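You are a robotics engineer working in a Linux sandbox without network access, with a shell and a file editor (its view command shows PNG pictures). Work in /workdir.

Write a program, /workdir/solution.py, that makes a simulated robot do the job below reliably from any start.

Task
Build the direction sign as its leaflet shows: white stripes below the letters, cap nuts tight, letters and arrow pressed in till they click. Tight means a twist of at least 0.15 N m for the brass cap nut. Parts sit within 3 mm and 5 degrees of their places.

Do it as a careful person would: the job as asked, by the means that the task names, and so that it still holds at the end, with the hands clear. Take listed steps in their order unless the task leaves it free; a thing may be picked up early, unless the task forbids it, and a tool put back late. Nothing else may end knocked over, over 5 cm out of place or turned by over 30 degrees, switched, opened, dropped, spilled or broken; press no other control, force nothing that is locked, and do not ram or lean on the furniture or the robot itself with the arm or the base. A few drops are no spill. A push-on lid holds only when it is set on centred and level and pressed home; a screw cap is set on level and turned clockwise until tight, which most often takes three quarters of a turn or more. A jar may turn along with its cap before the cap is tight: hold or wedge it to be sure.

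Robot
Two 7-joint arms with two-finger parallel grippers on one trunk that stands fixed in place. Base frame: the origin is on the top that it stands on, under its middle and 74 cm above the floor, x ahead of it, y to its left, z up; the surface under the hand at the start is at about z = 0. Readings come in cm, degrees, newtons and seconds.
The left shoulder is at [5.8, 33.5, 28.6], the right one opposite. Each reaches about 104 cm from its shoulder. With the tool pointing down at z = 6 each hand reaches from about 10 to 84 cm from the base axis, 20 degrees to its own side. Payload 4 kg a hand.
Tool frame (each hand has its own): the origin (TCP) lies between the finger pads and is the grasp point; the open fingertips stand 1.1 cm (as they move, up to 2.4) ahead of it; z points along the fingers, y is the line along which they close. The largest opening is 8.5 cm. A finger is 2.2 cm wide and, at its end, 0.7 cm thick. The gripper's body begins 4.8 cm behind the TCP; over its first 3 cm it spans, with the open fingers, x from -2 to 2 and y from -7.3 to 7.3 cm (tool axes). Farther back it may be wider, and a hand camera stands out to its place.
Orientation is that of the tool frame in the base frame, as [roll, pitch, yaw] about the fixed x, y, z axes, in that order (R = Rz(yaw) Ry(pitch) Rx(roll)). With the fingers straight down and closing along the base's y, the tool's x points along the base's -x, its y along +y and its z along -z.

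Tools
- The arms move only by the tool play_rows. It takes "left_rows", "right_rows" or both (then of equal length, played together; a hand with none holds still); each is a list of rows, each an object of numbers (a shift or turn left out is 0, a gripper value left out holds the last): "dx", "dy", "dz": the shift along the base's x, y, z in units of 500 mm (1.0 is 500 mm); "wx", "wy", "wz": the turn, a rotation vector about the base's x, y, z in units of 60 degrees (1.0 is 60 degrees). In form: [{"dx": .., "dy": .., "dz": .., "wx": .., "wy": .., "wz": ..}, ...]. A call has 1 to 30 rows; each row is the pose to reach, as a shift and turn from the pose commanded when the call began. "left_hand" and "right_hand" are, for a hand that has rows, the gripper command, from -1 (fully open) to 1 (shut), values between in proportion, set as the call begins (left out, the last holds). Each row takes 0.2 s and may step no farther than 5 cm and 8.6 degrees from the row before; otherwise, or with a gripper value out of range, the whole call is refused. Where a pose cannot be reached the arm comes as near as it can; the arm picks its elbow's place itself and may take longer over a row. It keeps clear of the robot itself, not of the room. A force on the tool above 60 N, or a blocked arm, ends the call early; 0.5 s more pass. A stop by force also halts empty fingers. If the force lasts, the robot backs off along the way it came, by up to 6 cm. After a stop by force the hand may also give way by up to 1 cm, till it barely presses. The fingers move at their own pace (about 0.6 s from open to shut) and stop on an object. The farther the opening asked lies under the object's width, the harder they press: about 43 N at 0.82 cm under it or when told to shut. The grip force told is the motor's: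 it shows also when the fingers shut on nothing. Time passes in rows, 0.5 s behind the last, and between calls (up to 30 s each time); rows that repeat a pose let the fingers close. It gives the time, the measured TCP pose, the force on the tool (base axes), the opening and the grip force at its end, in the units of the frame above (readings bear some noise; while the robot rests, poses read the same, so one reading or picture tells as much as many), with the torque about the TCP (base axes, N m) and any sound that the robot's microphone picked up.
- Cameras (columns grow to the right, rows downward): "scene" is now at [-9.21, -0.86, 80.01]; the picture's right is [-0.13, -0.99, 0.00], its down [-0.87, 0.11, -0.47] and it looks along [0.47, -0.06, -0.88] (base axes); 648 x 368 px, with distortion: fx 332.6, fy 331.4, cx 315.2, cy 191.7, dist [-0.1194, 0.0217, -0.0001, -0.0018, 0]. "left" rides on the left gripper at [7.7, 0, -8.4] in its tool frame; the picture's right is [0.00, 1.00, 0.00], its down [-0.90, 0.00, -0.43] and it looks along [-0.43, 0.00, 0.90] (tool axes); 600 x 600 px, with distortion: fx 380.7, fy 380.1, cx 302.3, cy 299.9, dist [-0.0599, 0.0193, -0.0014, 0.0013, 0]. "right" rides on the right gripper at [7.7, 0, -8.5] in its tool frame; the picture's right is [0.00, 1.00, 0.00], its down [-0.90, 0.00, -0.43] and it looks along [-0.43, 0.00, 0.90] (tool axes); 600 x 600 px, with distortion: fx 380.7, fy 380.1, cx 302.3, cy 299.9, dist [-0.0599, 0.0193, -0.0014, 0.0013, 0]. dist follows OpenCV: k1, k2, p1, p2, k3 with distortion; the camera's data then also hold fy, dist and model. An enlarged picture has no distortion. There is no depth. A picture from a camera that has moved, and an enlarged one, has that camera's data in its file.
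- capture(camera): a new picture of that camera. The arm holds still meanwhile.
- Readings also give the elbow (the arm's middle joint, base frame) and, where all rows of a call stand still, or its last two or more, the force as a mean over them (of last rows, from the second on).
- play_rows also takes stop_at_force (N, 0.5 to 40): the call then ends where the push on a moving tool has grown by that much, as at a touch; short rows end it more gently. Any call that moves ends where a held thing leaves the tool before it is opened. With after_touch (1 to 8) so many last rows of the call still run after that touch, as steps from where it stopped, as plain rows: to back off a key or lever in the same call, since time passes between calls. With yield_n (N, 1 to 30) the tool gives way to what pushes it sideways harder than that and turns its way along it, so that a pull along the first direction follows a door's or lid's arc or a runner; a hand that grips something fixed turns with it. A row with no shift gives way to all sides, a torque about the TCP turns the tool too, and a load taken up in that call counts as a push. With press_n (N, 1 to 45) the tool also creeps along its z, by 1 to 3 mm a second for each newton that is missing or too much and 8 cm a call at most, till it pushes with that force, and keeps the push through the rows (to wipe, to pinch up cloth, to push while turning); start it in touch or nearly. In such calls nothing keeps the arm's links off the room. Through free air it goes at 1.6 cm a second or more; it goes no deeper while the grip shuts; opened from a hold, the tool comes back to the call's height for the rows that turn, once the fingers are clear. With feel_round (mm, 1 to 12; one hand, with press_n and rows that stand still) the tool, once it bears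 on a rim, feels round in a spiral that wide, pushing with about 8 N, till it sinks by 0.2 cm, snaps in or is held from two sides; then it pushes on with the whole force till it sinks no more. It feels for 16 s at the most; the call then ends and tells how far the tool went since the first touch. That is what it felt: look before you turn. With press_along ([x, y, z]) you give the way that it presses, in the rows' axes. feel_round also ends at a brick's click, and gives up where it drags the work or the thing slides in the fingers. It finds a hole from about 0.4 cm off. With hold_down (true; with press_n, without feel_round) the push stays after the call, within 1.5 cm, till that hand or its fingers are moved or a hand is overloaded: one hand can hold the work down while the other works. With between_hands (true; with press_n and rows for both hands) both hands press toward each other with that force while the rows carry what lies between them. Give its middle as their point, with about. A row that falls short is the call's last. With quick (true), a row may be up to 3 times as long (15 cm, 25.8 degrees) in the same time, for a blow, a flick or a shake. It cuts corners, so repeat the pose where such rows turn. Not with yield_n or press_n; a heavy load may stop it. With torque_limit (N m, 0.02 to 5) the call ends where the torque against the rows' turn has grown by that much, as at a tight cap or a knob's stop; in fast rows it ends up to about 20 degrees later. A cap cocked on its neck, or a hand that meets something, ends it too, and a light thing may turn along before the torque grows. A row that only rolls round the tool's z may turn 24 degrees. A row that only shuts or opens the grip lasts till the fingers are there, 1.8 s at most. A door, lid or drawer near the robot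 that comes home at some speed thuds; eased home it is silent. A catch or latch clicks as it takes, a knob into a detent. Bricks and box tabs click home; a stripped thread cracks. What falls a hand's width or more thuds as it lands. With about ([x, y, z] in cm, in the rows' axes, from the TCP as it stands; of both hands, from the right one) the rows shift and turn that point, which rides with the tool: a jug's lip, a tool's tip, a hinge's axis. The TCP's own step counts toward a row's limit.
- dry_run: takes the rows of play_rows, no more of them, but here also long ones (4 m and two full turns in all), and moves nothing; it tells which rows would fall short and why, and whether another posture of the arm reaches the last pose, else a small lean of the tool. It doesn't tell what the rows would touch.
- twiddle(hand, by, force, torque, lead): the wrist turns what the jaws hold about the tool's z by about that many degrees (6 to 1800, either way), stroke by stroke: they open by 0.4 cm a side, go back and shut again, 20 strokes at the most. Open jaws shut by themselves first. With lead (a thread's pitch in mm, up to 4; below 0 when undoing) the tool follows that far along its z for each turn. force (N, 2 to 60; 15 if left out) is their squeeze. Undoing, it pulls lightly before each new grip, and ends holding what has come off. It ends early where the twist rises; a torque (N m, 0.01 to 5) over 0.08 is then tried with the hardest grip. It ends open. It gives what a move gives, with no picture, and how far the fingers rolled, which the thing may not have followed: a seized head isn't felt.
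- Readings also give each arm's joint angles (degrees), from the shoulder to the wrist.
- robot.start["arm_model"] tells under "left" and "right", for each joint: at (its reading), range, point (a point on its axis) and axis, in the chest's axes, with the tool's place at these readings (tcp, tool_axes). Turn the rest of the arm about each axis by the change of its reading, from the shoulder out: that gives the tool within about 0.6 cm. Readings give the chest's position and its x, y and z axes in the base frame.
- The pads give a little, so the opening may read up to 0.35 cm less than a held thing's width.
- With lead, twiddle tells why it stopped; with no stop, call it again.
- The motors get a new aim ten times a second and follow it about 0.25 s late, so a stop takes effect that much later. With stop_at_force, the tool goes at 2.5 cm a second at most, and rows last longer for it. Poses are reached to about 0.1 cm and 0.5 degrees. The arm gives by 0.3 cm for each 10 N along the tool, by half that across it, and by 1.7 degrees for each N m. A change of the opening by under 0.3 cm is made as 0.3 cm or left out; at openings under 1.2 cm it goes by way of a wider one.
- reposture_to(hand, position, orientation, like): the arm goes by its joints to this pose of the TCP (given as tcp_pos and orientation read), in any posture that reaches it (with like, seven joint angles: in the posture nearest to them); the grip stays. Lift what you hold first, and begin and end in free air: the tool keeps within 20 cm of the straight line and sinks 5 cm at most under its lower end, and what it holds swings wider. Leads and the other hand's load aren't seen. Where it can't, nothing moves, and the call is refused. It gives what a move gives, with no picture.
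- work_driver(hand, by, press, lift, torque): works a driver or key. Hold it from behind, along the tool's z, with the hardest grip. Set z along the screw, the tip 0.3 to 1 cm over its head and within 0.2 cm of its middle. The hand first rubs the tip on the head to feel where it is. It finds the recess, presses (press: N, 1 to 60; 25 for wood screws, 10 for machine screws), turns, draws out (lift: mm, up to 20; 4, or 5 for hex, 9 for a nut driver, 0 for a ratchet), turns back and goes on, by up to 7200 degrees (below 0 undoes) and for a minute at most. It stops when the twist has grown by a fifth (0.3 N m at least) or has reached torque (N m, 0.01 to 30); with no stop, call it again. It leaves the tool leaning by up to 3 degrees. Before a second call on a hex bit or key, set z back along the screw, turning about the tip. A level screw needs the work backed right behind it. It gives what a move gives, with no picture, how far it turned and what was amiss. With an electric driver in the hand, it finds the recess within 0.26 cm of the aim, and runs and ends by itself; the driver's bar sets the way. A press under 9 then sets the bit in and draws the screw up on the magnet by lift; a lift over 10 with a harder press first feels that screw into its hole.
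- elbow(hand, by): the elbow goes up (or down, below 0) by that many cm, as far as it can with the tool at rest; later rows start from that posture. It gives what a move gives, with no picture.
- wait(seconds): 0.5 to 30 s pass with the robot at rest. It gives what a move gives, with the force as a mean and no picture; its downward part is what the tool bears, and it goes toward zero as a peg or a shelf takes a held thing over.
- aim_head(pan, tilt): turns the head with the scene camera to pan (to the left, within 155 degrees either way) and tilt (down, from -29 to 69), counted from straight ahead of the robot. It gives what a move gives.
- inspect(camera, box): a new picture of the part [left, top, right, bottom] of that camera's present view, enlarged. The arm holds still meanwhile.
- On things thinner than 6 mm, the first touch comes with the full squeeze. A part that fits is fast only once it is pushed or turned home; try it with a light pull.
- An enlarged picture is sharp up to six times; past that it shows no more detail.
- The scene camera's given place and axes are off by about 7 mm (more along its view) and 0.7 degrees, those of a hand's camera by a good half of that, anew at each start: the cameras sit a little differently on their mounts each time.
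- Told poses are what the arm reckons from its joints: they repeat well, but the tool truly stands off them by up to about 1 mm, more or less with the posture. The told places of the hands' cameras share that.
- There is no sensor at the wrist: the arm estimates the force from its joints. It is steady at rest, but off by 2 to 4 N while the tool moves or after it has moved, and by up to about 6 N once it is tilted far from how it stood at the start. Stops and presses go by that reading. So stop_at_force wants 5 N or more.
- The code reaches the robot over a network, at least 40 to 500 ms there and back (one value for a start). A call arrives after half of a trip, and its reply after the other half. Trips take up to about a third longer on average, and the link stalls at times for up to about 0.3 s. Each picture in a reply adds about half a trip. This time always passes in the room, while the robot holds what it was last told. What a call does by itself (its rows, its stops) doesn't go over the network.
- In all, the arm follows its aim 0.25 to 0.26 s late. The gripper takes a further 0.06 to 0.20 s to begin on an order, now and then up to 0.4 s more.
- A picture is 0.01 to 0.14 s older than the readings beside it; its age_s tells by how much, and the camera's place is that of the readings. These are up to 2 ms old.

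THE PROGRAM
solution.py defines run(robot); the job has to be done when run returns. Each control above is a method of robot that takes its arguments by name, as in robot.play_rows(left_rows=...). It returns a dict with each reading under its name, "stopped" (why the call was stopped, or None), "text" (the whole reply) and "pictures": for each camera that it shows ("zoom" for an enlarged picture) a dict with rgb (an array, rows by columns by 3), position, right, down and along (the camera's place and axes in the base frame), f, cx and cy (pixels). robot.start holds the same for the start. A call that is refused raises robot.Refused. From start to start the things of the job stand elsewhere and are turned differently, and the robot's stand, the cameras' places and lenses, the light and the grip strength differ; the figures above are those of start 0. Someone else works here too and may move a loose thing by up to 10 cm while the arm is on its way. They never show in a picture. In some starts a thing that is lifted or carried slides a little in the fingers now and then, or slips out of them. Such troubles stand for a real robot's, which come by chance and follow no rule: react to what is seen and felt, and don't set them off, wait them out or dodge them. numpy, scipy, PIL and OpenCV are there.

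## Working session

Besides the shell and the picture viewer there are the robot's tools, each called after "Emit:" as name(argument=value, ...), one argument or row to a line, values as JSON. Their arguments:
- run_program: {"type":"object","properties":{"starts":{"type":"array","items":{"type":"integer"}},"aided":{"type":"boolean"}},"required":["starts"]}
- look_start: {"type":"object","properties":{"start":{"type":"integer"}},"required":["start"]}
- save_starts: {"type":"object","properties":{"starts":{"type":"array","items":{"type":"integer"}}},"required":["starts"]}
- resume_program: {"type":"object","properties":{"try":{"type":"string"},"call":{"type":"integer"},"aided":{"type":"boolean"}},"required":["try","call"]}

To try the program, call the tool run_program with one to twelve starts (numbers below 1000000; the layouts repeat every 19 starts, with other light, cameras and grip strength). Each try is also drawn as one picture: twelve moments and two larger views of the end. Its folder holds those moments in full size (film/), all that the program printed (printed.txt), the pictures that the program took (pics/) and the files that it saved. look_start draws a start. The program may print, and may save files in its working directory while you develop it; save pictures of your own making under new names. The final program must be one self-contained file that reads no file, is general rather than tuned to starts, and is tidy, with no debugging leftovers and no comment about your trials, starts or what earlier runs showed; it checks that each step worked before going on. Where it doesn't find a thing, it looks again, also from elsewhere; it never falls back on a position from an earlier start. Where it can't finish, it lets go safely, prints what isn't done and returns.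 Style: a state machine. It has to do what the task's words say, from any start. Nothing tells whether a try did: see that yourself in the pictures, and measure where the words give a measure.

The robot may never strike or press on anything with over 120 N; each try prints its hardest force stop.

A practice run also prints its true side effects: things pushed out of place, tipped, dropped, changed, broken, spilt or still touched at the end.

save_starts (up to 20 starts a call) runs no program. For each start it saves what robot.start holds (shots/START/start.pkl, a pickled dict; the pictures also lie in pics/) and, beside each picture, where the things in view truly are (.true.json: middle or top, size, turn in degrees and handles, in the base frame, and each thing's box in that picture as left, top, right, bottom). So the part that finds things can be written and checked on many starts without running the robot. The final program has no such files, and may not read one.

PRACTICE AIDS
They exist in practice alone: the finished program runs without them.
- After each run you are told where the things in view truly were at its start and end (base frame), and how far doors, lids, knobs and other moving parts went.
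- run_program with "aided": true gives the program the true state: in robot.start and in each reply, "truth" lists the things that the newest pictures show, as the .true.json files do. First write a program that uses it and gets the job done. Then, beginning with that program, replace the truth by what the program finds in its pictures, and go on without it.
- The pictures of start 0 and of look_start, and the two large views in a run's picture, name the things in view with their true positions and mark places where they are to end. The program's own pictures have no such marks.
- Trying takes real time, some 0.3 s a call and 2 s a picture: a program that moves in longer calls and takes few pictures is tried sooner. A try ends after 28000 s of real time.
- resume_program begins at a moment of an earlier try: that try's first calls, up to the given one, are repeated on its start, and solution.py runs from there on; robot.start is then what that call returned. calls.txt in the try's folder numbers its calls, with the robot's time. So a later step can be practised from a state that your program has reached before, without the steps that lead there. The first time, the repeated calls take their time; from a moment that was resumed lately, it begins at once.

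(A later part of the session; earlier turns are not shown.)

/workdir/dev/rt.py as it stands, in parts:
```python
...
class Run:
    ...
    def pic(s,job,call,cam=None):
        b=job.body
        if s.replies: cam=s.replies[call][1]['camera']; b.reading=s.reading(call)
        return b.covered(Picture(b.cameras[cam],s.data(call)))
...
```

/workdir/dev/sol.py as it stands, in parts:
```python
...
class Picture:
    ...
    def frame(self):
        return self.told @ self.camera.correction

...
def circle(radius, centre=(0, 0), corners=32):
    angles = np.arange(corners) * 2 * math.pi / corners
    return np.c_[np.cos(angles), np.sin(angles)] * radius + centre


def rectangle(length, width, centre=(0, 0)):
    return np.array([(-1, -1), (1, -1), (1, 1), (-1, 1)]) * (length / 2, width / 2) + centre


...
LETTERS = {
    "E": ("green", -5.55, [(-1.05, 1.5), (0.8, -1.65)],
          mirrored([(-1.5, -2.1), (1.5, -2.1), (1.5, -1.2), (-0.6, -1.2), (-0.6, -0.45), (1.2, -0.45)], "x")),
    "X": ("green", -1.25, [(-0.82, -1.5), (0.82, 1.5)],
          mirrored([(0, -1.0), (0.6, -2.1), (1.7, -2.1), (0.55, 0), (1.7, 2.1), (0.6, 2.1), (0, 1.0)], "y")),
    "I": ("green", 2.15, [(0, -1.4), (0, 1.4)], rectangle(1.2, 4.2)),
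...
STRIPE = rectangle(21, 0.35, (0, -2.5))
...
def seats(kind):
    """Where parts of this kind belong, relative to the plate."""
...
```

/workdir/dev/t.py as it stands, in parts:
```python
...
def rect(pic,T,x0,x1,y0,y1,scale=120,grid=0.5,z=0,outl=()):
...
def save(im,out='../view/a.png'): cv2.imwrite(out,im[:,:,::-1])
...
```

```bash
cd /workdir && cat src/60_finding.py src/62_small.py src/70_eyes.py
```

```text
# ---------------------------------------------------------------- finding the large things

def likeness(kind, bluer, greener, brighter):
    """From 0 to 1, how much colours, taken relative to the table's, look like a kind of thing."""
    if kind == "green":
        return ramp(greener, 0.15, 0.4) * ramp(greener - bluer, -0.25, -0.05)
    if kind == "blue":
        return ramp(bluer, 0.5, 0.8) * ramp(bluer - greener, 0.25, 0.45)
    if kind == "board":
        return ramp(greener, -0.08, -0.18)
    if kind == "nut":
        return ramp(bluer, -0.4, -0.7) * ramp(greener - 0.3 * bluer, -0.1, -0.02)
    grey = ramp(bluer, 0.04, 0.12) * ramp(bluer, 0.65, 0.5) * ramp(greener, 0.35, 0.25)
    return grey * ramp(brighter, -0.1, -0.4) if kind == "plate" else grey


def best_patch(plan, evidence, length, width, yaws):
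    """The rectangle that stands out most from the rim round it, and by how much, up to 1."""
    signed = ((2 * evidence - 1) * plan.visible).astype(np.float32)
    half = math.ceil((math.hypot(length, width) / 2 + 2.5) * plan.scale)
    offsets = np.stack(np.meshgrid(*[np.arange(-half, half + 1) / plan.scale] * 2), axis=-1)
    best = (-1.0, None)
    for yaw in yaws:
        gaps = box_gap(offsets @ turn((0, 0, yaw))[:2, :2], (-length / 2, -width / 2), (length / 2, width / 2))
        inside = ramp(gaps * plan.scale, 0.5, -0.5)
        rim = (gaps < 1.5) - inside
        kernel = (inside / inside.sum() - rim / rim.sum()) / 2
        _, score, _, pixel = cv2.minMaxLoc(cv2.filter2D(signed, -1, kernel, borderType=cv2.BORDER_CONSTANT))
        if score > best[0]:
            best = (score, pose(plan.places(pixel) * (1, 1, 0)) @ spin(z=yaw))
    return best


def table_cells(plan, room):
    """Cells that most likely show the bare table."""
    cells = plan.visible & (room.on_table(plan.cells) if room.table else box_gap(plan.cells, (0, -40, -9), (50, 40, 9)) < 0)
    if cells.sum() < 50:
        return cells
    bluer, greener, brighter = plan.colours
    cells &= (greener > -0.2) & (greener < 0.15) & (brighter > np.percentile(brighter[cells], 80) - 0.7)
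    counts, bins = np.histogram(bluer[cells], np.arange(-0.8, 0.3, 0.02))
    return cells & (np.abs(bluer - bins[np.convolve(counts, (1, 2, 3, 2, 1), "same").argmax()]) < 0.08)


def find_large(kind, picture, room, low, high, level=0.0):
    """The pose of the board, the plate or a slat that lies between two corners, or None."""
    shape = SHAPES[kind]
    plan = Plan(picture, low, high, level + shape.top, 2.5)
    table = table_cells(plan, room)
    if not table.any():
        return None
    yaws = (0,) if kind == "board" else range(-180, 0, 3)
    score, frame = best_patch(plan, likeness(kind, *plan.unlike(table)), *(shape.high - shape.low)[:2], yaws)
    DEBUG("large", kind, round(score, 2))
    if score < 0.5:
        return None
    ways = [shift(z=level) @ frame @ spin(z=yaw) for yaw in ((0, 180) if kind in ROW_ACROSS else (0,))]
    return max((fit(shape, way, [picture], LEVEL, (0.4, 0.3, 0.2, 0.1, 0.05)) for way in ways), key=lambda found: found[1])[0]


def find_leaflet(picture, room):
    """The frame in the middle of the leaflet's foot, or None."""
    low, high = room.table
    plan = Plan(picture, (15, low[1]), high, 0.0, 2.5)
    bluer, greener, brighter = plan.unlike(table_cells(plan, room))
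    paper = ramp(bluer, 0.03, 0.09) * ramp(bluer, 0.45, 0.35) * ramp(brighter, -0.6, -0.35)
    signed = ((2 * paper - 1) * plan.visible).astype(np.float32)
    offsets = np.stack(np.meshgrid(*[np.arange(-62, 63) / plan.scale] * 2), axis=-1)
    best = (0.4, None)
    for yaw in np.arange(-30, 30.1, 1.5):
        x, y = np.moveaxis(offsets @ turn((0, 0, yaw))[:2, :2], -1, 0)
        sheet = (x > 0) & (x < 2.5) & (np.abs(y) < LEAFLET_WIDTH / 2)
        rim = (x > -1.5) & (x < 2.5) & (np.abs(y) < LEAFLET_WIDTH / 2 + 2) & ~sheet
        kernel = (sheet / sheet.sum() - rim / rim.sum()) / 2
        _, score, _, pixel = cv2.minMaxLoc(cv2.filter2D(signed, -1, kernel, borderType=cv2.BORDER_CONSTANT))
        if score > best[0]:
            best = (score, pose(plan.places(pixel)) @ spin(z=yaw))
    DEBUG("leaflet", round(best[0], 2))
    return best[1]

# ---------------------------------------------------------------- finding the small parts

def lying_poses(kind):
    """The ways that a part can lie, with its middle over the origin: the usual, the leaning and the rare ones."""
    shape = SHAPES[kind]

    def resting(down):
        axis = np.cross(down, -UP) if abs(down[2]) < 0.9999 else np.array([0, 1.0, 0])
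        frame = spin(*unit(axis) * angle_between(down, -UP)) @ shift(*-shape.middle)
        return shift(z=-apply(frame, shape.corners)[:, 2].min()) @ frame

    if kind in ROUND:
        return [resting(-UP)], [], [resting(np.array([1.0, 0, 0]))]
    hull, weight = ConvexHull(shape.corners).equations, shape.filling.mean(axis=0)
    downs = [-UP]
    for plane in hull:
        foot = weight - (plane[:3] @ weight + plane[3]) * plane[:3]
        if (hull[:, :3] @ foot + hull[:, 3]).max() < 0.005 and all(angle_between(plane[:3], down) > 8 for down in downs):
            downs.append(plane[:3])
    usual = [abs(down[0]) > 0.9 if kind == "I" else down[2] < -0.9 for down in downs]
    upright = np.array([1.0, 0, 0]) if kind == "I" else -UP
    leaning = [turn(upright * lean) @ turn((0, 27, 0)) @ upright for lean in range(0, 360, 45)]
    return ([resting(down) for down, often in zip(downs, usual) if often], [resting(down) for down in leaning],
            [resting(down) for down, often in zip(downs, usual) if not often])


LYING = {kind: lying_poses(kind) for kind in KIT}


def brought_down(part, frame, eye, bench):
    """The pose moved along the line of sight until the part rests on the table or on a thing."""
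    ray = unit(apply(frame, part.shape.middle) - eye)
    points = apply(frame, part.shape.edges[:, :3])
    steps = np.arange(-6, 3, 0.1)
    gaps = bench.gap(points + steps[:, None, None] * ray, part, 0.5).min(axis=1)
    touching = np.flatnonzero(gaps < 0)
    if not len(touching) or touching[0] == 0:
        return frame
    k = touching[0]
    return pose(ray * np.interp(0, gaps[[k, k - 1]], steps[[k, k - 1]])) @ frame


class Spotter:
    """Looks for small parts in one picture."""

    def __init__(self, picture, bench, room, low, high):
        self.picture, self.bench = picture, bench
        self.plan = plan = Plan(picture, low, high, 1.0, 8)
        self.open = plan.visible & room.on_table(plan.cells, -2)
        table = table_cells(plan, room)
        if table.sum() < 200:
            self.open[:] = False
            table = ~self.open
        colours = plan.unlike(table)
        dark = ~plan.clear_of([(part.shape, part.frame) for part in bench.loose if part.kind in ROW_ACROSS] + bench.sign()[:1], 0.3)
        white = likeness("white", *colours) * np.where(dark, ramp(colours[2], -0.35, -0.1), 1)
        brass = cv2.morphologyEx(likeness("nut", *colours), cv2.MORPH_CLOSE, np.ones((9, 9)))
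        self.evidence = {"white": white.astype(np.float32), "brass": brass.astype(np.float32)}
        for part in bench.loose + bench.fitted() + bench.studs():
            if part.kind in ROW_ACROSS:
                self.explain(SHAPES["stripe"], part.frame)
            else:
                self.explain(part.shape, part.frame)

    def outline(self, shape, frame):
        """The cells that a part covers, as a small mask and the place of its corner."""
        pixels = np.round(self.plan.pixels(apply(frame, shape.skin))).astype(int)
        corner = pixels.min(axis=0) - 1
        mask = np.zeros(pixels.max(axis=0)[::-1] - corner[::-1] + 2, np.uint8)
        mask[pixels[:, 1] - corner[1], pixels[:, 0] - corner[0]] = 1
        return cv2.morphologyEx(mask, cv2.MORPH_CLOSE, np.ones((3, 3)), borderValue=0), corner

    def cells(self, shape, frame):
        mask, corner = self.outline(shape, frame)
        return cv2.warpAffine(mask, np.float32([(1, 0, corner[0]), (0, 1, corner[1])]), self.open.shape[::-1])

    def explain(self, shape, frame):
        covered = cv2.dilate(self.cells(shape, frame), np.ones((7, 7))) > 0
        for evidence in self.evidence.values():
            evidence[covered] = np.minimum(evidence[covered], 0.45)

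    def blobs(self):
        """Middles and colours of the patches that nothing explains and that show as a whole, the largest first."""
        found = []
        closed = cv2.dilate((~self.open).astype(np.uint8), np.ones((7, 7)), borderValue=1) > 0
        for colour, evidence in self.evidence.items():
            mask = cv2.morphologyEx(((evidence > 0.5) & self.open).astype(np.uint8), cv2.MORPH_OPEN, np.ones((4, 4)))
            count, labels, stats, middles = cv2.connectedComponentsWithStats(mask)
            for k in range(1, count):
                area = stats[k, cv2.CC_STAT_AREA] / self.plan.scale ** 2
                if 1.2 < area < 70 and not closed[labels == k].any():
                    found.append((area, colour, stats[k, :4], self.plan.places(middles[k])))
        return sorted(found, key=lambda blob: -blob[0])

    def guesses(self, kinds, colour, box, middle, rarity):
        """Poses whose outlines match a patch, the best first."""
        left, top = np.maximum(box[:2] - 14, 0)
        window = 2 * self.evidence[colour][top:box[1] + box[3] + 14, left:box[0] + box[2] + 14] - 1
        window = cv2.copyMakeBorder(window, *[24] * 4, cv2.BORDER_CONSTANT, value=-1)
        found = []
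        for kind in kinds:
            for way in LYING[kind][rarity]:
                for yaw in (0,) if kind in ROUND and not rarity else range(0, 360, 12):
                    frame = pose(middle * (1, 1, 0)) @ spin(z=yaw) @ way
                    mask, corner = self.outline(SHAPES[kind], frame)
                    if mask.shape[0] <= window.shape[0] and mask.shape[1] <= window.shape[1]:
                        _, score, _, pixel = cv2.minMaxLoc(cv2.matchTemplate(window, mask.astype(np.float32), cv2.TM_CCORR))
                        moved = (np.array(pixel) + (left - 24, top - 24) - corner) / self.plan.scale
                        found.append((score, kind, shift(*moved) @ frame))
        chosen = []
        for score, kind, frame in sorted(found, key=lambda guess: -guess[0]):
            alike = [other for name, other in chosen if name == kind]
            if len(alike) < 3 and not any(np.linalg.norm(twist_between(other, same)[3:]) < 30
                                          for other in alike for same in equivalents(kind, frame)):
                chosen.append((kind, frame))
                if len(chosen) == 5:
                    break
        return chosen

    def judge(self, part, colour, area):
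        """Fits a part to the picture; returns how well it explains a patch of this area, from 0 to 1."""
        freedom = (1, 1, 0.3, 2, 2, 0.1) if part.kind in ROUND else (1, 1, 0.3, 15, 15, 30)
        frame = brought_down(part, part.frame, self.picture.eye, self.bench)
        frame, _ = fit(part.shape, frame, [self.picture], freedom, (0.2, 0.13, 0.08, 0.05, 0.03))
        part.frame = brought_down(part, frame, self.picture.eye, self.bench)
        edges = support(part.shape, frame, [self.picture])
        filled = self.evidence[colour][(self.cells(part.shape, frame) > 0) & self.open]
        DEBUG("   judge", part.kind, part.middle.round(1), round(heading(frame)), round(angle_between(frame[:3, 2], UP)), round(edges, 2), filled.mean().round(2), np.sum(filled > .5) / 64, level=2)
        full = min(1.0, filled.sum() / max(len(filled), 1) / (0.9 if part.kind in LETTERS else 0.7))
        if edges < (0.3 if part.kind == "barrel" else 0.45) or full < 0.6:
            return 0.0
        return edges * full ** 2 * min(1.0, np.sum(filled > 0.5) / self.plan.scale ** 2 / area)

    def parts(self, kinds):
        """The parts of these kinds that the picture shows, apart from the ones explained before."""
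        found, hopeless = [], []
        while True:
            blobs = [blob for blob in self.blobs() if not any(np.array_equal(blob[2], box) for box in hopeless)]
            if not blobs:
                return found
            area, colour, box, middle = blobs[0]
            wanted = [kind for kind in kinds if (kind == "nut") == (colour == "brass")]
            DEBUG("  blob", colour, middle.round(1), round(area, 1), level=2)
            best, worth = None, 0.22
            for rarity, weight in enumerate((1, 0.95, 0.7)):
                for kind, frame in self.guesses(wanted, colour, box, middle, rarity):
                    part = Part(kind, frame)
                    part.worth = weight * self.judge(part, colour, area)
                    if part.worth > worth:
                        best, worth = part, part.worth
                    if worth > 0.85:
                        break
                if worth > 0.55:
                    break
            DEBUG("  ->", best and best.kind, round(worth, 2), level=2)
            if best:
                found.append(best)
                self.explain(best.shape, best.frame)
            else:
                hopeless.append(box)

# ---------------------------------------------------------------- looking

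# The furniture, from the middle of the wooden board that is screwed to the table.
TABLE_CORNERS = ((-42.1, -93.5), (38.2, 32.0))
RESTS = {"green": (0.9, -62.0), "blue": (0.9, -71.0)}
HEAD_AIMS = ((-10, 66), (-25, 60), (10, 60), (-10, 50))


class Eyes:
    """Keeps the bench and the room up to date from pictures."""

    def __init__(self, body, bench):
        self.body, self.bench, self.room = body, bench, body.room
        self.grid = self.unseen = None

    def wide_views(self):
        """Pictures from the head with the arms out of the way, one aim after the other."""
        for hand in HANDS:
            self.body.park(hand)
        for pan, tilt in HEAD_AIMS:
            self.body.aim_head(pan, tilt)
            yield self.body.picture("scene")

    def find_room(self):
        first = self.body.covered(copy.copy(self.body.cameras["scene"].first))
        for picture in itertools.chain([first], self.wide_views()):
            board = find_large("board", picture, Room(), (-5, -90), (80, 80))
            if board is not None:
                self.set_board(board)
                self.room.leaflet = find_leaflet(picture, self.room)
                if self.room.leaflet is not None:
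                    return
        raise Trouble("the wooden board and the leaflet were not found")

    def set_board(self, frame):
        self.room.table = tuple(frame[:2, 3] + corner for corner in TABLE_CORNERS)
        self.bench.fixtures = [Part("board", frame)] + [
            Part("rest", shift(*frame[:2, 3]) @ shift(x + along, y)) for x, y in RESTS.values() for along in (-10.3, 10.3)]

    def find_plate(self):
        for picture in self.wide_views():
            frame = find_large("plate", picture, self.room, *self.room.table)
            if frame is not None:
                self.set_plate(frame)
                return
        raise Trouble("the backplate was not found")

    def set_plate(self, frame):
        """The plate looks the same both ways round: it keeps the way that it had, or is read from the robot's side."""
        way = self.bench.plate.frame[:3, 0] if self.bench.plate else (0.2, -1, 0)
        level = shift(*frame[:2, 3]) @ spin(z=heading(frame))
        self.bench.plate = Part("plate", level if level[:3, 0] @ way > 0 else level @ spin(z=180))

    def set_slat(self, colour, picture, low, high):
        frame = find_large(colour, picture, self.room, low, high, REST_TOP)
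        if frame is not None:
            self.bench.loose = [part for part in self.bench.loose if part.kind != colour] + [Part(colour, frame)]
        return frame is not None

    def hand_view(self, hand, point, away, yaws, tilts, then=()):
        """Goes to the first of the viewpoints that the hand reaches with ease, and takes a picture."""
        options = []
        for yaw, tilt in itertools.product(yaws, tilts):
            tool = self.body.viewpoint(hand, point, away, yaw, tilt)
            posture, cost = self.body.reach(hand, [tool, *then], TRAVEL_FLOOR)
            if posture is not None and self.body.foreseen(hand, tool, posture).shows(point[None], grow=2).all():
                options.append((cost + 0.05 * len(options), tool))
                if cost < 1:
                    break
        if not options:
            return False
        self.body.travel(hand, min(options, key=lambda option: option[0])[1], then)
        return True

    def calibrate(self, hand, kind):
        """Finds the hand camera's true place from views of a large thing from several sides; returns its pose."""
        camera = self.body.cameras[hand]
        middle = self.bench.fixtures[0].middle + ((*RESTS[kind], 0) if kind in RESTS else 0)
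        outward = math.degrees(math.atan2(*(middle - self.body.arms[hand].shoulder)[1::-1]))
        for _ in range(3):
            pictures = []
            for yaw, tilt, away in ((0, 13, 40), (60, -8, 26), (125, 24, 27), (10, 34, 24), (-55, -8, 28), (-120, 20, 25)):
                yaws, tilts = outward + yaw * np.array([1, 0.8, 0.6, 0.4]), (tilt, (tilt + 13) / 2, 13)
                if self.hand_view(hand, middle, away, yaws, tilts):
                    pictures.append(self.body.picture(hand))
            level = REST_TOP if kind in RESTS else 0.0
            frame = find_large(kind, pictures[0], self.room, middle[:2] - 32, middle[:2] + 32, level) if pictures else None
            if frame is None:
                continue
            camera.correction = np.eye(4)
            frame, = adjust([(SHAPES[kind], frame, np.array((3, 3, 0.15, 0.2, 0.2, 5)))], pictures,
                            (0.5, 0.4, 0.3, 0.2, 0.13, 0.08, 0.05, 0.04, 0.03), camera)
            shares = [support(SHAPES[kind], frame, [picture]) for picture in pictures]
            DEBUG("calibrated", hand, twist_between(np.eye(4), camera.correction), frame[:3, 3], np.round(shares, 2))
            if len(pictures) >= 4 and min(shares) > 0.4:
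                return frame
            middle = apply(frame, SHAPES[kind].middle)
        raise Trouble(f"the {hand} camera could not be calibrated")

    def tiles(self):
        """Enlarged pictures from the head that cover the table."""
        wide = next(self.wide_views())
        pixels = wide.project(self.grid)
        size = np.array(wide.rgb.shape[1::-1])
        pixels = pixels[wide.shows(self.grid)]
        low, high, tile = np.maximum(pixels.min(axis=0) - 8, 0), np.minimum(pixels.max(axis=0) + 8, size), size // 3
        counts = np.ceil((high - low - 32) / (tile - 32)).astype(int)
        corners = itertools.product(*(np.linspace(low[k], high[k] - tile[k], counts[k]) for k in (0, 1)))
        return [self.body.picture("scene", (*corner, *(corner + tile))) for corner in map(np.array, corners)
                if (box_gap(pixels, corner + 10, corner + tile - 10) < 0).any()]

    def set_up(self):
        """Finds the room, calibrates the cameras and finds the parts."""
        self.find_room()
        self.set_board(self.calibrate("left", "board"))
        slat = Part("green", self.calibrate("right", "green"))
        x, y = np.meshgrid(*(np.arange(low + 2, high - 1, 2.0) for low, high in zip(*self.room.table)))
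        grid = np.c_[x.ravel(), y.ravel(), np.ones(x.size)]
        near = np.min([np.linalg.norm(grid[:, :2] - arm.shoulder[:2], axis=1) for arm in self.body.arms.values()], axis=0)
        self.grid = grid[(near < 80) & (near > 5) & (np.linalg.norm(grid[:, :2], axis=1) > 5) & (self.room.gap(grid) > -1)]
        tiles = self.tiles()
        adjust([(part.shape, part.frame, np.full(6, 0.01)) for part in (self.bench.fixtures[0], slat)], tiles,
               (0.7, 0.5, 0.3, 0.2, 0.13, 0.08), self.body.cameras["scene"])
        DEBUG("head", twist_between(np.eye(4), self.body.cameras["scene"].correction))
        self.bench.loose = [slat]
        self.survey(tiles)

    def survey(self, tiles=None):
        """Looks over the whole table from the head."""
        self.find_plate()
        wide = next(self.wide_views())
        wide.cover = []
        leaflet = find_leaflet(wide, self.room)
        self.room.leaflet = self.room.leaflet if leaflet is None else leaflet
        for colour in ROW_ACROSS:
            if not any(part.kind == colour for part in self.bench.built):
                self.set_slat(colour, self.body.covered(wide), *self.room.table)
        self.unseen = np.ones(len(self.grid), bool)
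        done = []
        for picture in tiles or self.tiles():
            done += self.update(picture, keep=done)

    def update(self, picture, middle=None, radius=40.0, keep=()):
        """Finds the small parts anew that a picture shows in full, round a point; returns them."""
        shown = self.grid[picture.shows(self.grid)]
        if middle is not None:
            shown = shown[np.abs(shown - middle)[:, :2].max(axis=1) < radius]
        if len(shown) < 4:
            return []
        low, high = shown[:, :2].min(axis=0) - 3, shown[:, :2].max(axis=0) + 3
        ring = np.pad(circle(1, corners=10), ((0, 0), (0, 1)))

        def in_view(points, margin):
            round_about = (points[:, None] + margin * ring).reshape(-1, 3)
            clear = picture.shows(round_about, grow=0.5) & (box_gap(round_about[:, :2], low, high) < 0)
            return clear.reshape(len(points), -1).all(axis=1)

        self.bench.loose = [part for part in self.bench.loose if part.kind not in KIT or part in keep
                            or not in_view(part.middle[None], part.shape.radius + 0.8)[0]]
        found = Spotter(picture, self.bench, self.room, low, high).parts(self.bench.wanted())
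        self.bench.loose += found
        self.unseen &= ~in_view(self.grid, 3.0)
        DEBUG("seen", picture.camera.name, *[(part.kind, part.middle.round(1).tolist(), round(part.worth, 2)) for part in found])
        return found

    def search(self, enough, near=None):
        """Looks with the hand cameras where no picture has shown the table, until there is enough."""
        for _ in range(20):
            if enough() or not self.unseen.any():
                break
            cells = self.grid[self.unseen]
            weights = np.exp(-0.5 * (np.linalg.norm(cells - (self.bench.plate.middle if near is None else near), axis=1) / 30) ** 2)
            crowd = np.exp(-0.5 * np.sum((cells[:, None] - cells) ** 2, axis=2) / 3 ** 2) @ weights
            target = cells[crowd.argmax()]
            options = []
            for hand, yaw, tilt in itertools.product(HANDS, range(0, 360, 45), (13, -15, 35)):
                tool = self.body.viewpoint(hand, target, 32, yaw, tilt)
                posture, cost = self.body.reach(hand, [tool], TRAVEL_FLOOR)
                if posture is not None:
                    shown = self.body.foreseen(hand, tool, posture).shows(cells, grow=2.5)
                    shown &= np.linalg.norm(cells - target, axis=1) < 20
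                    cost += np.abs(posture - self.body.posture(hand)).max() / 100
                    options += [(weights[shown].sum() / (6 + cost), hand, tool)] * bool(shown[crowd.argmax()])
            if options:
                _, hand, tool = max(options, key=lambda option: option[0])
                self.body.travel(hand, tool)
                picture = self.body.picture(hand)
                for colour in ROW_ACROSS:
                    if not any(part.kind == colour for part in self.bench.built + self.bench.loose):
                        self.set_slat(colour, picture, target[:2] - 35, target[:2] + 35)
                self.update(picture, target, 26, keep=list(self.bench.loose))
            self.unseen &= np.linalg.norm(self.grid - target, axis=1) > 4
        return enough()
```

```bash
cd /workdir && cat src/75_watching.py; ls runs; ls runs/017_start0 | tail -60; grep -v '^  [a-z\[]' runs/017_start0/log.txt | tail -60 | cut -c1-260
```

```text
# ---------------------------------------------------------------- looking at the work

IN_SEAT = (0.06, 0.06, 0.005, 0.02, 0.02, 0.2)         # the play of a part in its seat


class Watcher:
    """Finds single parts and the sign exactly, with the hand cameras."""

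    def __init__(self, eyes):
        self.eyes, self.body, self.bench = eyes, eyes.body, eyes.bench

    def view_from_above(self, point, away, hand, yaw):
        """Brings a camera over a point, that of the given hand if it can; returns the hand."""
        for hand in (hand, HANDS[hand == "left"]):
            if self.eyes.hand_view(hand, point, away, yaw + np.array([0, 30, -30, 60, -60, 90, -90, 135, -135, 180]), (20, 5, 35, -15)):
                return hand
        raise Trouble("no camera gets a view of the place")

    def find_again(self, part, hand, yaw):
        """Looks at a loose part and its neighbours anew; returns the part, or None, and the picture."""
        self.bench.loose.remove(part)
        slat = part.kind in ROW_ACROSS
        for away, radius in ((42, 32),) if slat else ((24, 9), (36, 17)):
            hand = self.view_from_above(part.middle, away, hand, yaw)
            picture = self.body.view_of(hand, part.middle, radius)
            if slat:
                self.eyes.set_slat(part.kind, picture, part.middle[:2] - radius, part.middle[:2] + radius)
            else:
                self.eyes.update(picture, part.middle, radius)
            found = [other for other in self.bench.of_kind(part.kind) if np.linalg.norm(other.middle - part.middle) < radius]
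            if found:
                again = min(found, key=lambda other: np.linalg.norm(other.middle - part.middle))
                again.failures = part.failures
                return again, picture
        return None, None

    def refine(self, hand, part, frame, earlier):
        """The pose of a loose part from an earlier picture and a new one, or None if it has moved."""
        close = self.body.view_of(hand, part.middle, part.shape.radius + 1.2)
        cover = self.bench.things(part)
        freedom = (0.5, 0.5, 0.2, 1, 1, 0.1) if part.kind in ROUND else (0.5, 0.5, 0.3, 8, 8, 8)
        if part.kind in ROW_ACROSS:
            freedom = (0.5, 0.5, 0.1, 0.3, 0.3, 2)
        found, _ = fit(part.shape, frame, [earlier, close], freedom, COARSE_TO_FINE[1:], cover)
        shares = [support(part.shape, found, [picture], cover) for picture in (earlier, close)]
        DEBUG("refined", part.kind, apply(found, part.shape.middle), twist_between(frame, found).round(2), np.round(shares, 2))
        DEBUG_PIC("refine", close, [(part.shape, found)], cover)
        return found if min(shares) > 0.3 else None

    def in_hand(self, hand, part, held, picture):
        """How a part lies in the fingers, in the tool frame, or None."""
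        tool = self.body.tool(hand)
        pinched = np.abs(held[1, :3]) > 0.7
        freedom = np.r_[np.where(pinched, 0.05, 0.5), np.where(pinched, 6, 0.5)]
        found, share = fit(part.shape, tool @ held, [picture], freedom)
        DEBUG("in hand", part.kind, twist_between(tool @ held, found).round(3), round(share, 2), "opening", self.body.opening(hand))
        DEBUG_PIC("hand", picture, [(part.shape, found)])
        return inverse(tool) @ found if share > 0.3 else None

    def locate_sign(self, pictures, reaches=COARSE_TO_FINE):
        """Fits the plate with what is built on it to the pictures; tells whether they bear that out."""
        bench = self.bench
        cover = [(part.shape, part.frame) for part in bench.fixtures + bench.loose]
        guess = shift(*bench.plate.frame[:2, 3]) @ spin(z=heading(bench.plate.frame))
        frame, share = fit(bench.whole_sign(), guess, pictures, LEVEL, reaches, cover)
        DEBUG("plate", frame[:3, 3], round(heading(frame), 2), twist_between(bench.plate.frame, frame).round(3), round(share, 2))
        DEBUG_PIC("plate", pictures[-1], [(bench.whole_sign(), frame)], cover)
        if share > 0.35:
            bench.plate.frame = frame
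        return share > 0.35

    def locate_seat(self, kind, seat, pictures):
        """The pose of a seat, from the stud or the slat that forms it."""
        goal = self.bench.plate.frame @ seat
        if kind in ROW_ACROSS:
            return goal
        name, base = ("stud", shift(*seat[:2, 3])) if kind in ROUND else (LETTERS[kind][0], seats(LETTERS[kind][0])[0])
        cover = [(part.shape, part.frame) for part in self.bench.fitted() if part.kind != name]
        guess = self.bench.plate.frame @ base
        found, share = fit(SHAPES[name], guess, pictures, IN_SEAT, COARSE_TO_FINE[3:], cover)
        DEBUG("seat", name, twist_between(guess, found).round(3), round(share, 2))
        DEBUG_PIC("seat", pictures[-1], [(SHAPES[name], found)], cover)
        return found @ inverse(guess) @ goal

    def seated(self, hand, kind, seat):
        """The pose of a part near its seat, relative to the seat, and how well a picture bears it out."""
        bench, shape = self.bench, SHAPES[kind]
        frame = bench.plate.frame @ seat
        picture = self.body.view_of(hand, apply(frame, shape.middle), shape.radius + 3)
        sign = bench.whole_sign()
        bench.plate.frame, _ = fit(sign, bench.plate.frame, [picture], (0.2, 0.2, 0.005, 0.01, 0.01, 0.2),
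                                   cover=[(shape, frame), (shape, frame @ shift(z=0.5))])
        frame = bench.plate.frame @ seat
        tilt = 3 if kind in LETTERS else 0.3
        found, share = fit(shape, frame, [picture], (0.03, 0.03, 0.5, tilt, tilt, 0.5), cover=[(sign, bench.plate.frame)])
        DEBUG("seated", kind, twist_between(frame, found).round(3), round(share, 2), bench.plate.frame[:3, 3], round(heading(bench.plate.frame), 2))
        DEBUG_PIC("seated", picture, [(shape, found), (sign, bench.plate.frame)], [(sign, bench.plate.frame)])
        return inverse(frame) @ found, share
002_start1
003_start0
004_start0
005_start0
006_start0
007_start0
008_start0
008_start11
008_start15
008_start4
009_start0
009_start15
010_start0
011_start0
012_start0
013_start0
014_start0
015_start0
016_start0
017_start0
d0559_hand.jpg
d0560_plate.jpg
d0560_seat.jpg
d0565_hand.jpg
d0566_plate.jpg
d0568_hand.jpg
d0569_plate.jpg
d0569_seat.jpg
d0578_hand.jpg
d0579_plate.jpg
d0581_hand.jpg
d0582_plate.jpg
d0582_seat.jpg
film
film.png
log.txt
pics
printed.txt
replies.pkl
s0229.pkz
s0290.pkz
s0292.pkz
s0293.pkz
s0296.pkz
s0302.pkz
s0309.pkz
s0315.pkz
s0316.pkz
s0366.pkz
s0368.pkz
s0369.pkz
s0373.pkz
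s0379.pkz
s0385.pkz
s0388.pkz
s0389.pkz
s0439.pkz
s0441.pkz
s0442.pkz
s0446.pkz
s0450.pkz
s0453.pkz
s0461.pkz
s0468.pkz
s0470.pkz
s0471.pkz
s0521.pkz
s0523.pkz
s0524.pkz
s0528.pkz
s0534.pkz
s0541.pkz
s0546.pkz
s0552.pkz
s0560.pkz
s0562.pkz
s0569.pkz
s0575.pkz
s0582.pkz
solution.py
[524 1068s] == choose  right cpu 23
[524 1068s] plan I [49.2 36.8  0.6] left by way of [48.5 -0.3  0.6] cost 8.9 grasp 1.2 0 0 0.45 0.83
[524 1068s] == look I left cpu 25
[524 1068s] reposture right [ 20.  48. -62. 106.  51.  59.  84.] [  0. -25.   0.  75.   0. 108.  84.]
[528 1080s] seen left ('I', [49.1, 36.8, 0.7], 0.9)
[528 1080s] plan I [49.1 36.8  0.7] left by way of [48.5 -0.3  0.6] cost 9.0 grasp 1.2 0 0 0.45 0.83
[528 1080s] == take I left cpu 28
[530 1084s] refined I [49.143 36.766  0.515] [-0.23  0.01  0.01 -0.22 -0.13 -3.82] [0.86 0.99]
[533 1089s] gripped 1.2 42.7 [ 0.9 -1.5  0.4] [ 0.015 -0.014 -0.04  -0.05   0.039 -0.151]
[534 1090s] == put_down I left cpu 28
[537 1097s] in hand I [-0.047  0.195  0.064 -0.004 -0.03  -0.714] 0.88 opening 1.2
[541 1103s] == choose I left cpu 29
[541 1103s] plan I [48.  -0.   0.6] right final [ 37.6 -11.5   3.5] cost 7.2 grasp 4.2 -45 0.275 -0.2 0.31
[541 1103s] == look I right cpu 34
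[542 1110s] reposture left [  9.  58. -58.  84.  51.  66.  45.] [  0. -25.   0.  75.   0. 108.  45.]
[546 1120s] seen right ('I', [47.9, -0.1, 0.6], 0.91)
[546 1120s] plan I [47.9 -0.1  0.6] right final [ 37.6 -11.5   3.5] cost 7.4 grasp 4.2 -45 0.275 -0.2 0.31
[546 1120s] == take I right cpu 40
[548 1128s] refined I [47.921 -0.159  0.448] [ 0.19  0.01  0.    0.02 -1.85  0.08] [0.89 0.95]
[551 1133s] gripped 4.21 42.4 [-0.6  0.5  1. ] [-0.007 -0.008 -0.046  0.15   0.166  0.044]
[552 1134s] == aim I right cpu 40
[556 1141s] in hand I [ 0.017  0.067 -0.15   0.179 -0.23   0.004] 0.93 opening 4.21
[557 1141s] plate [33.159 -9.162 -0.019] -91.23 [-0.068  0.005  0.063 -0.014 -0.179  0.201] 0.74
[559 1143s] in hand I [-1.123  0.015  0.239 -0.304  3.68  -0.   ] 0.72 opening 4.21
[560 1143s] plate [33.15  -9.182 -0.017] -91.27 [ 0.02  -0.009  0.002 -0.001  0.063 -0.042] 0.73
[560 1143s] seat green [-0.025 -0.029  0.003 -0.     0.001  0.204] 0.75
[560 1143s] == insert I right cpu 41
[561 1146s] over the seat [ 0.017 -0.021  0.02  -0.134  0.125 -0.028] [ 1.4 -1.2 -0.9]
[562 1148s]    > play_rows ['stopped in row 4 (right hand): touch']
[562 1148s] inserted I height 0.934 True [ 0.6 -1.   0.2] [ 0.012  0.049 -0.013  0.066 -0.176 -0.293]
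[562 1148s] == aim I right cpu 41
[565 1150s] in hand I [ 0.548 -0.047 -0.079 -0.052 -3.467 -0.004] 0.76 opening 4.21
[566 1150s] plate [33.155 -9.16  -0.03 ] -91.21 [-0.022  0.005 -0.013  0.01  -0.097  0.061] 0.75
[568 1153s] in hand I [-0.499 -0.025  0.115 -0.045  1.835 -0.033] 0.76 opening 4.21
[569 1153s] plate [33.15  -9.16  -0.039] -91.21 [-0.    -0.005 -0.009 -0.028  0.058  0.001] 0.74
[569 1153s] seat green [-0.015 -0.018  0.005 -0.001  0.01   0.149] 0.73
[569 1153s] == insert I right cpu 42
[574 1160s] over the seat [ 0.037  0.006 -0.069  0.049  0.163 -0.013] [-0.2 -0.6  0.9]
[575 1162s]    > play_rows ['stopped in row 5 (right hand): touch']
[575 1162s] inserted I height 1.03 True [0.  0.1 0.6] [ 0.032  0.036 -0.034  0.076  0.164 -0.082]
[575 1162s] == aim I right cpu 42
[578 1164s] in hand I [-0.108 -0.04  -0.008  0.23   0.926 -0.044] 0.85 opening 4.21
[579 1164s] plate [33.151 -9.176 -0.024] -91.2 [ 0.016  0.001  0.015 -0.004 -0.048  0.005] 0.74
[581 1167s] in hand I [ 0.001 -0.012 -0.003  0.141  0.419 -0.079] 0.87 opening 4.21
[582 1167s] plate [33.153 -9.197 -0.011] -91.19 [ 0.021  0.003  0.013 -0.02  -0.02   0.011] 0.74
[582 1167s] seat green [ 0.001 -0.023  0.006  0.     0.005  0.183] 0.73
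[582 1167s] == insert I right cpu 43
[583 1170s] over the seat [ 0.016 -0.012  0.056 -0.179  0.036  0.156] [ 0.5  0.2 -0.8]
[584 1171s]    > play_rows ['stopped in row 4 (right hand): touch']
[584 1171s] inserted I height 0.911 True [1.3 0.7 0.6] [-0.001 -0.013  0.001 -0.176 -0.265 -0.111]
[584 1171s] Traceback (most recent call last):
  File "solution.py", line 2168, in DEBUG_RUN
    job.run(getattr(job, DEBUG_RESUME[2] if len(DEBUG_RESUME) > 2 else name))
    ~~~~~~~^^^^^^^^^^^^^^^^^^^^^^^^^^^^^^^^^^^^^^^^^^^^^^^^^^^^^^^^^^^^^^^^^^
  File "solution.py", line 1863, in run
    state = state()
  File "solution.py", line 2001, in insert
    raise Trouble(f"the {kind} does not go in")
<run_path>.Trouble: the I does not go in
```

```bash
cd /workdir && cat dev/mont.py dev/rt.py dev/ed.py dev/t.py | head -120; ls runs/017_start0/d05*; python3 - <<'E'
import cv2,numpy as np
n=['d0556_hand','d0559_hand','d0560_seat','d0581_hand','d0582_seat','d0582_plate']
ims=[cv2.resize(cv2.imread(f'runs/017_start0/{k}.jpg'),(600,600)) for k in n]
cv2.imwrite('view/a.png',np.vstack([np.hstack(ims[:3]),np.hstack(ims[3:])]))
E
```

```text
import cv2,numpy as np
def mont(ims,out,cols=3,size=500,labels=None):
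    L=[]
    for i,im in enumerate(ims):
        h,w=im.shape[:2]; k=size/max(h,w)
        t=np.zeros((size,size,3),np.uint8); r=cv2.resize(im,(int(w*k),int(h*k)),interpolation=cv2.INTER_AREA if k<1 else cv2.INTER_CUBIC)
        t[:r.shape[0],:r.shape[1]]=r if r.ndim==3 else r[...,None]
        if labels: cv2.putText(t,str(labels[i]),(4,18),0,.55,(255,0,255),2)
        L.append(t)
    while len(L)%cols: L.append(np.zeros_like(L[0]))
    cv2.imwrite(out,np.vstack([np.hstack(L[i:i+cols]) for i in range(0,len(L),cols)])[:,:,::-1])
from t import *
import sol, glob, os
class Run:
    def __init__(s,name):
        s.dir='/workdir/runs/'+name
        s.calls=[l.split() for l in open(s.dir+'/calls.txt')]
        pc=[int(c[0]) for c in s.calls if c[-1] in('capture','inspect')]
        fs=[f for f in sorted(glob.glob(s.dir+'/pics/*.png'),key=lambda f:int(os.path.basename(f).split('_')[0])) if not os.path.basename(f).startswith('000')]
        s.replies={}
        if os.path.exists(s.dir+'/replies.pkl'):
            with open(s.dir+'/replies.pkl','rb') as f:
                while True:
                    try: c,n,k,r=pickle.load(f); s.replies[c]=(n,k,r)
                    except EOFError: break
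            pc=[c for c,(n,k,r) in s.replies.items() if n in('capture','inspect')]
            fs=fs[-len(pc):]
        s.files=dict(zip(pc,fs))
        s.states=sorted(int(os.path.basename(f)[1:5]) for f in glob.glob(s.dir+'/s*.pkz'))
    def job(s,call):
        c=max(x for x in s.states if x<=call)
        job,name,_=debug_load(f'{s.dir}/s{c:04d}.pkz',Replay(s,c)); job.state=name; job.call=c
        return job
    def data(s,call):
        f=s.files[call]
        if s.replies: d=dict(next(iter(s.replies[call][2]['pictures'].values())))
        else: d=json.load(open(f[:-4]+'.json'))
        d['rgb']=cv2.imread(f)[:,:,::-1]; return d
    def reading(s,call):
        return next(s.replies[c][2] for c in range(call,0,-1) if 'clock' in s.replies.get(c,(0,0,{}))[2] and 'left_tcp_pos' in s.replies[c][2])
    def pic(s,job,call,cam=None):
        b=job.body
        if s.replies: cam=s.replies[call][1]['camera']; b.reading=s.reading(call)
        return b.covered(Picture(b.cameras[cam],s.data(call)))
class Replay:
    class Refused(Exception): pass
    def __init__(s,run,call): s.run,s.at=run,call
    def __getattr__(s,name):
        def g(**k):
            s.at+=1; n,k0,r=s.run.replies[s.at]; assert n==name,(s.at,n,name); sol.DEBUG_STATE['calls']=s.at
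            if n in('capture','inspect'): r=dict(r,pictures={next(iter(r['pictures'])):s.run.data(s.at)})
            return r
        return g
def sub(path, old, new, count=1):
    path='/workdir/src/'+path; s=open(path).read(); assert old in s, (path, old); open(path,'w').write(s.replace(old,new,count))
def between(path, a, b, new):
    "replace from a up to (not including) b"
    path='/workdir/src/'+path; s=open(path).read(); i=s.index(a); j=s.index(b,i+1) if b else len(s); open(path,'w').write(s[:i]+new+s[j:])
from sol import *
from mont import mont
import pickle,time,json
np.set_printoptions(precision=3,suppress=True,linewidth=170)
def draw(pic,items,cover=()):
    im=pic.rgb.copy()
    for sh,T in items:
        e=Edges(pic,sh,T,0.03,cover); s=e.match(T)[2]
        for (u,v),w in zip(e.pixels,s): cv2.circle(im,(int(u*16),int(v*16)),24,(0,200,0) if w>.5 else (255,0,0),-1,cv2.LINE_AA,4)
    return im
def cams(start,cal=True):
    C={n:Camera(n,start) for n in ('scene','left','right')}
    if cal:
        C['right'].correction=twisted(np.eye(4),np.array([-0.087,-0.009,0.735,-0.636,-0.145,-0.537])); C['left'].correction=twisted(np.eye(4),np.array([0.036,0.083,0.194,-0.177,0.09,0.239]))
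    return C
def fmt(T): return f"{T[:3,3]} yaw {heading(T):.1f} tilt {angle_between(T[:3,2],UP):.1f}"
def rect(pic,T,x0,x1,y0,y1,scale=120,grid=0.5,z=0,outl=()):
    "picture resampled on plane z of frame T; x right, y up"
    xs=np.arange(x0,x1,1/scale); ys=np.arange(y1,y0,-1/scale)
    P=np.stack([*np.meshgrid(xs,ys),np.full((len(ys),len(xs)),z)],-1)
    im=pic.sample(pic.project(apply(T,P))).clip(0,255).astype(np.uint8).copy()
    ov=im.copy()
    for g in np.arange(math.ceil(x0/grid)*grid,x1,grid):
        u=int(round((g-x0)*scale)); cv2.line(ov,(u,0),(u,len(ys)),(255,0,255) if abs(g-round(g))<1e-6 else (0,200,255),1)
        if abs(g-round(g))<1e-6: cv2.putText(im,f"{g:g}",(u+2,12),0,.45,(255,0,0),1);cv2.putText(ov,f"{g:g}",(u+2,12),0,.45,(255,0,0),1)
    for g in np.arange(math.ceil(y0/grid)*grid,y1,grid):
        v=int(round((y1-g)*scale)); cv2.line(ov,(0,v),(len(xs),v),(255,0,255) if abs(g-round(g))<1e-6 else (0,200,255),1)
        if abs(g-round(g))<1e-6: cv2.putText(im,f"{g:g}",(2,v-2),0,.45,(255,0,0),1);cv2.putText(ov,f"{g:g}",(2,v-2),0,.45,(255,0,0),1)
    im=cv2.addWeighted(im,.7,ov,.3,0)
    for o in outl:
        cv2.polylines(im,[np.round(np.c_[(o[:,0]-x0)*scale,(y1-o[:,1])*scale]*16).astype(np.int32)],True,(255,0,0),1,cv2.LINE_AA,4)
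    return im
def save(im,out='../view/a.png'): cv2.imwrite(out,im[:,:,::-1])
class FakeRobot:
    Refused=Exception
    def __init__(s,start): s.start=start
def lines(pic,items,k=1):
    im=cv2.resize(pic.rgb,None,fx=k,fy=k,interpolation=cv2.INTER_CUBIC) if k!=1 else pic.rgb.copy()
    for sh,T in items:
        l,_=sh.edges_seen_from(apply(inverse(T),pic.eye))
        for u,v in (pic.project(apply(T,l))+.5)*k-.5:
            if abs(u)<1e4 and abs(v)<1e4: cv2.circle(im,(int(u*16),int(v*16)),12,(255,0,0),-1,cv2.LINE_AA,4)
    return im
def footprint(picture,room):
    g=np.stack([*np.meshgrid(*[np.arange(l,h,1.5) for l,h in zip(*room.table)])],-1).reshape(-1,2); g=np.c_[g,np.ones(len(g))]
    g=g[picture.inside(picture.project(g))]
    return (g[:,:2].min(0)-1.5,g[:,:2].max(0)+1.5) if len(g)>10 else None
runs/017_start0/d0510_seated.jpg
runs/017_start0/d0521_seated.jpg
runs/017_start0/d0524_seated.jpg
runs/017_start0/d0530_refine.jpg
runs/017_start0/d0537_hand.jpg
runs/017_start0/d0548_refine.jpg
runs/017_start0/d0556_hand.jpg
runs/017_start0/d0557_plate.jpg
runs/017_start0/d0559_hand.jpg
runs/017_start0/d0560_plate.jpg
runs/017_start0/d0560_seat.jpg
runs/017_start0/d0565_hand.jpg
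runs/017_start0/d0566_plate.jpg
runs/017_start0/d0568_hand.jpg
runs/017_start0/d0569_plate.jpg
runs/017_start0/d0569_seat.jpg
runs/017_start0/d0578_hand.jpg
runs/017_start0/d0579_plate.jpg
runs/017_start0/d0581_hand.jpg
runs/017_start0/d0582_plate.jpg
runs/017_start0/d0582_seat.jpg
```

View /workdir/view/a.png

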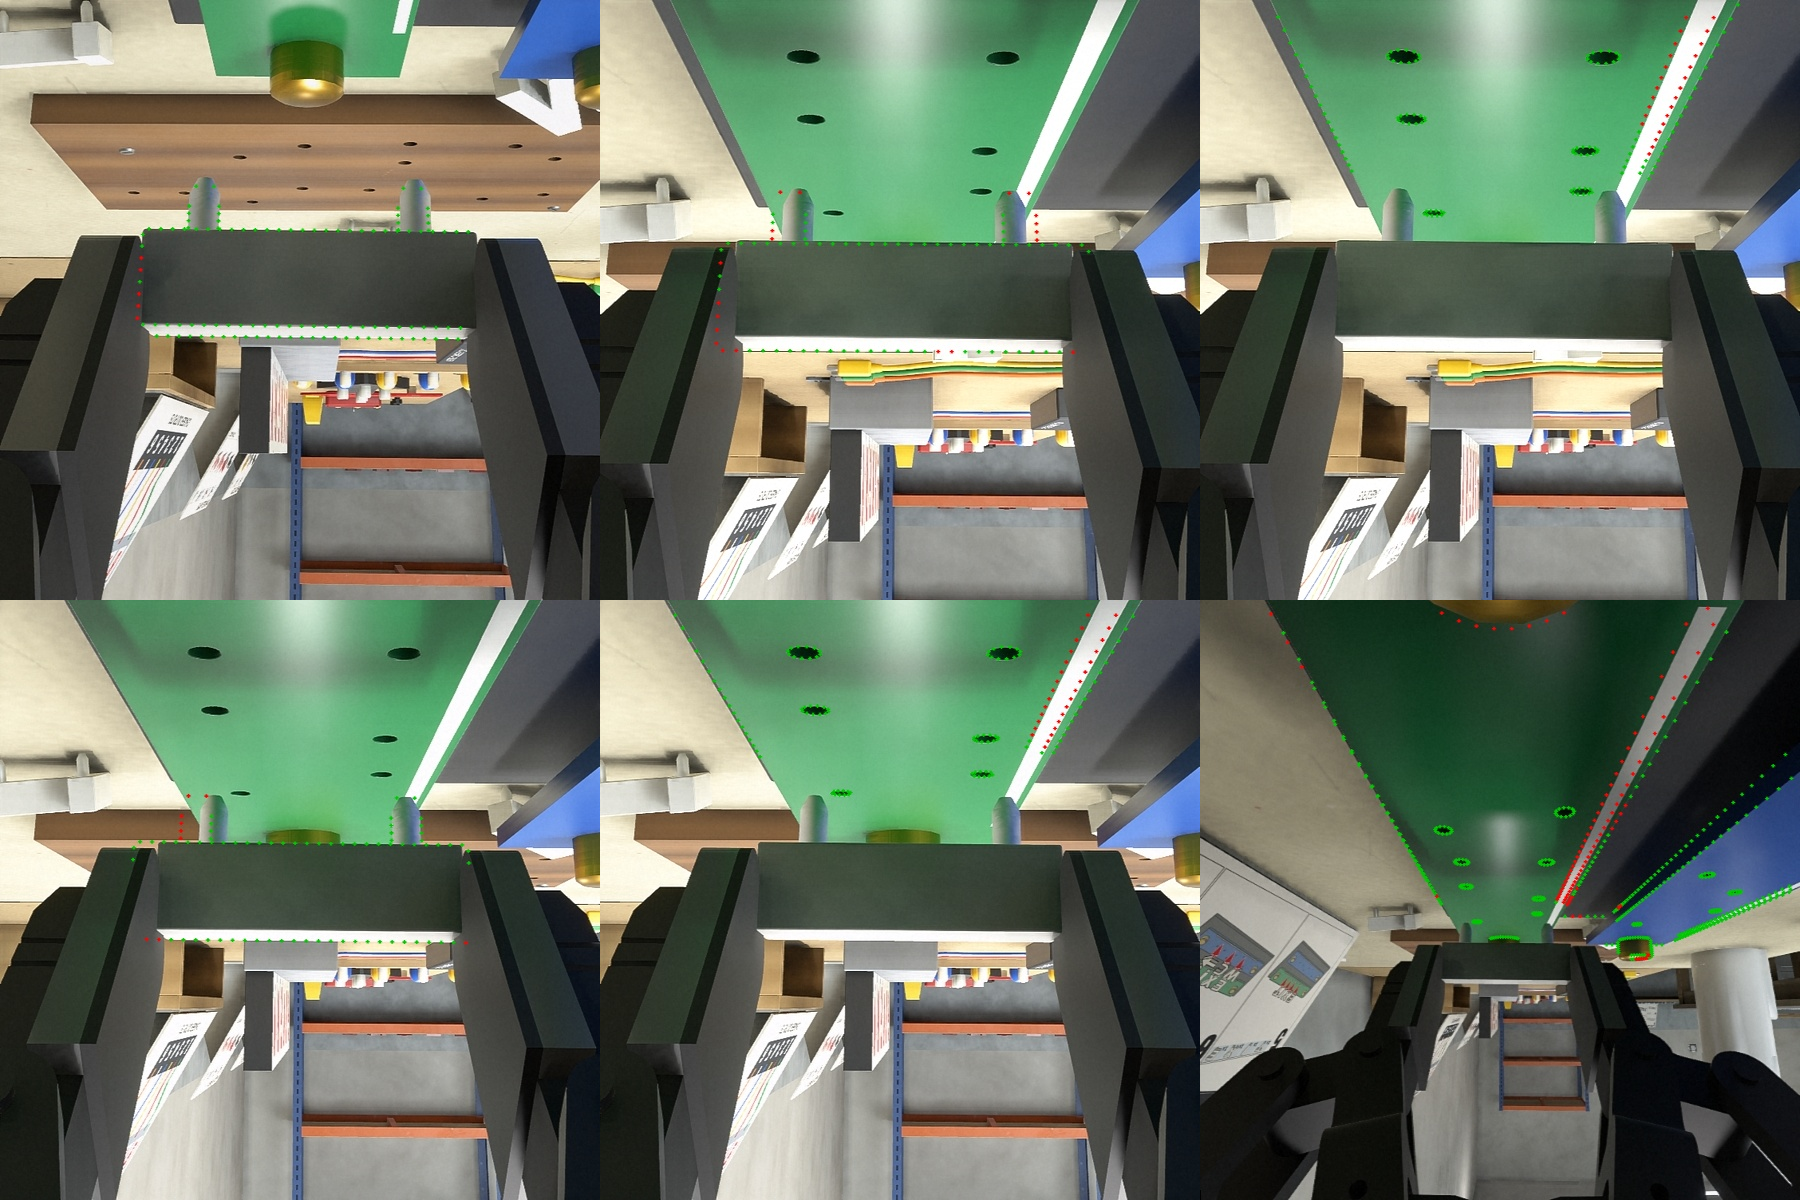

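```bash
cd /workdir
cd dev && cat > q1.py <<'E'
from rt import *
R=Run('017_start0')
job=R.job(524); 
for c in (524,521,510):
    pass
job=R.job(523); p=R.pic(job,524)
job2=R.job(524)
ims=[]
T=job2.bench.plate.frame
for c,j in ((524,524),(557,560),(560,560),(559,560)):
    jb=R.job(j); p=R.pic(jb,c); 
    F=jb.bench.plate.frame@seats('green')[0]
    ims.append(rect(p,F,-8,8,-3.5,3.5,scale=100,z=0.6,outl=[STRIPE,rectangle(28,5.8)]+[circle(.235,(pl+x,y)) for s,pl,pins,_ in LETTERS.values() if s=='green' for x,y in pins]))
save(np.vstack(ims[1:]))
E
python3 q1.py
```

```text
(no output)
```

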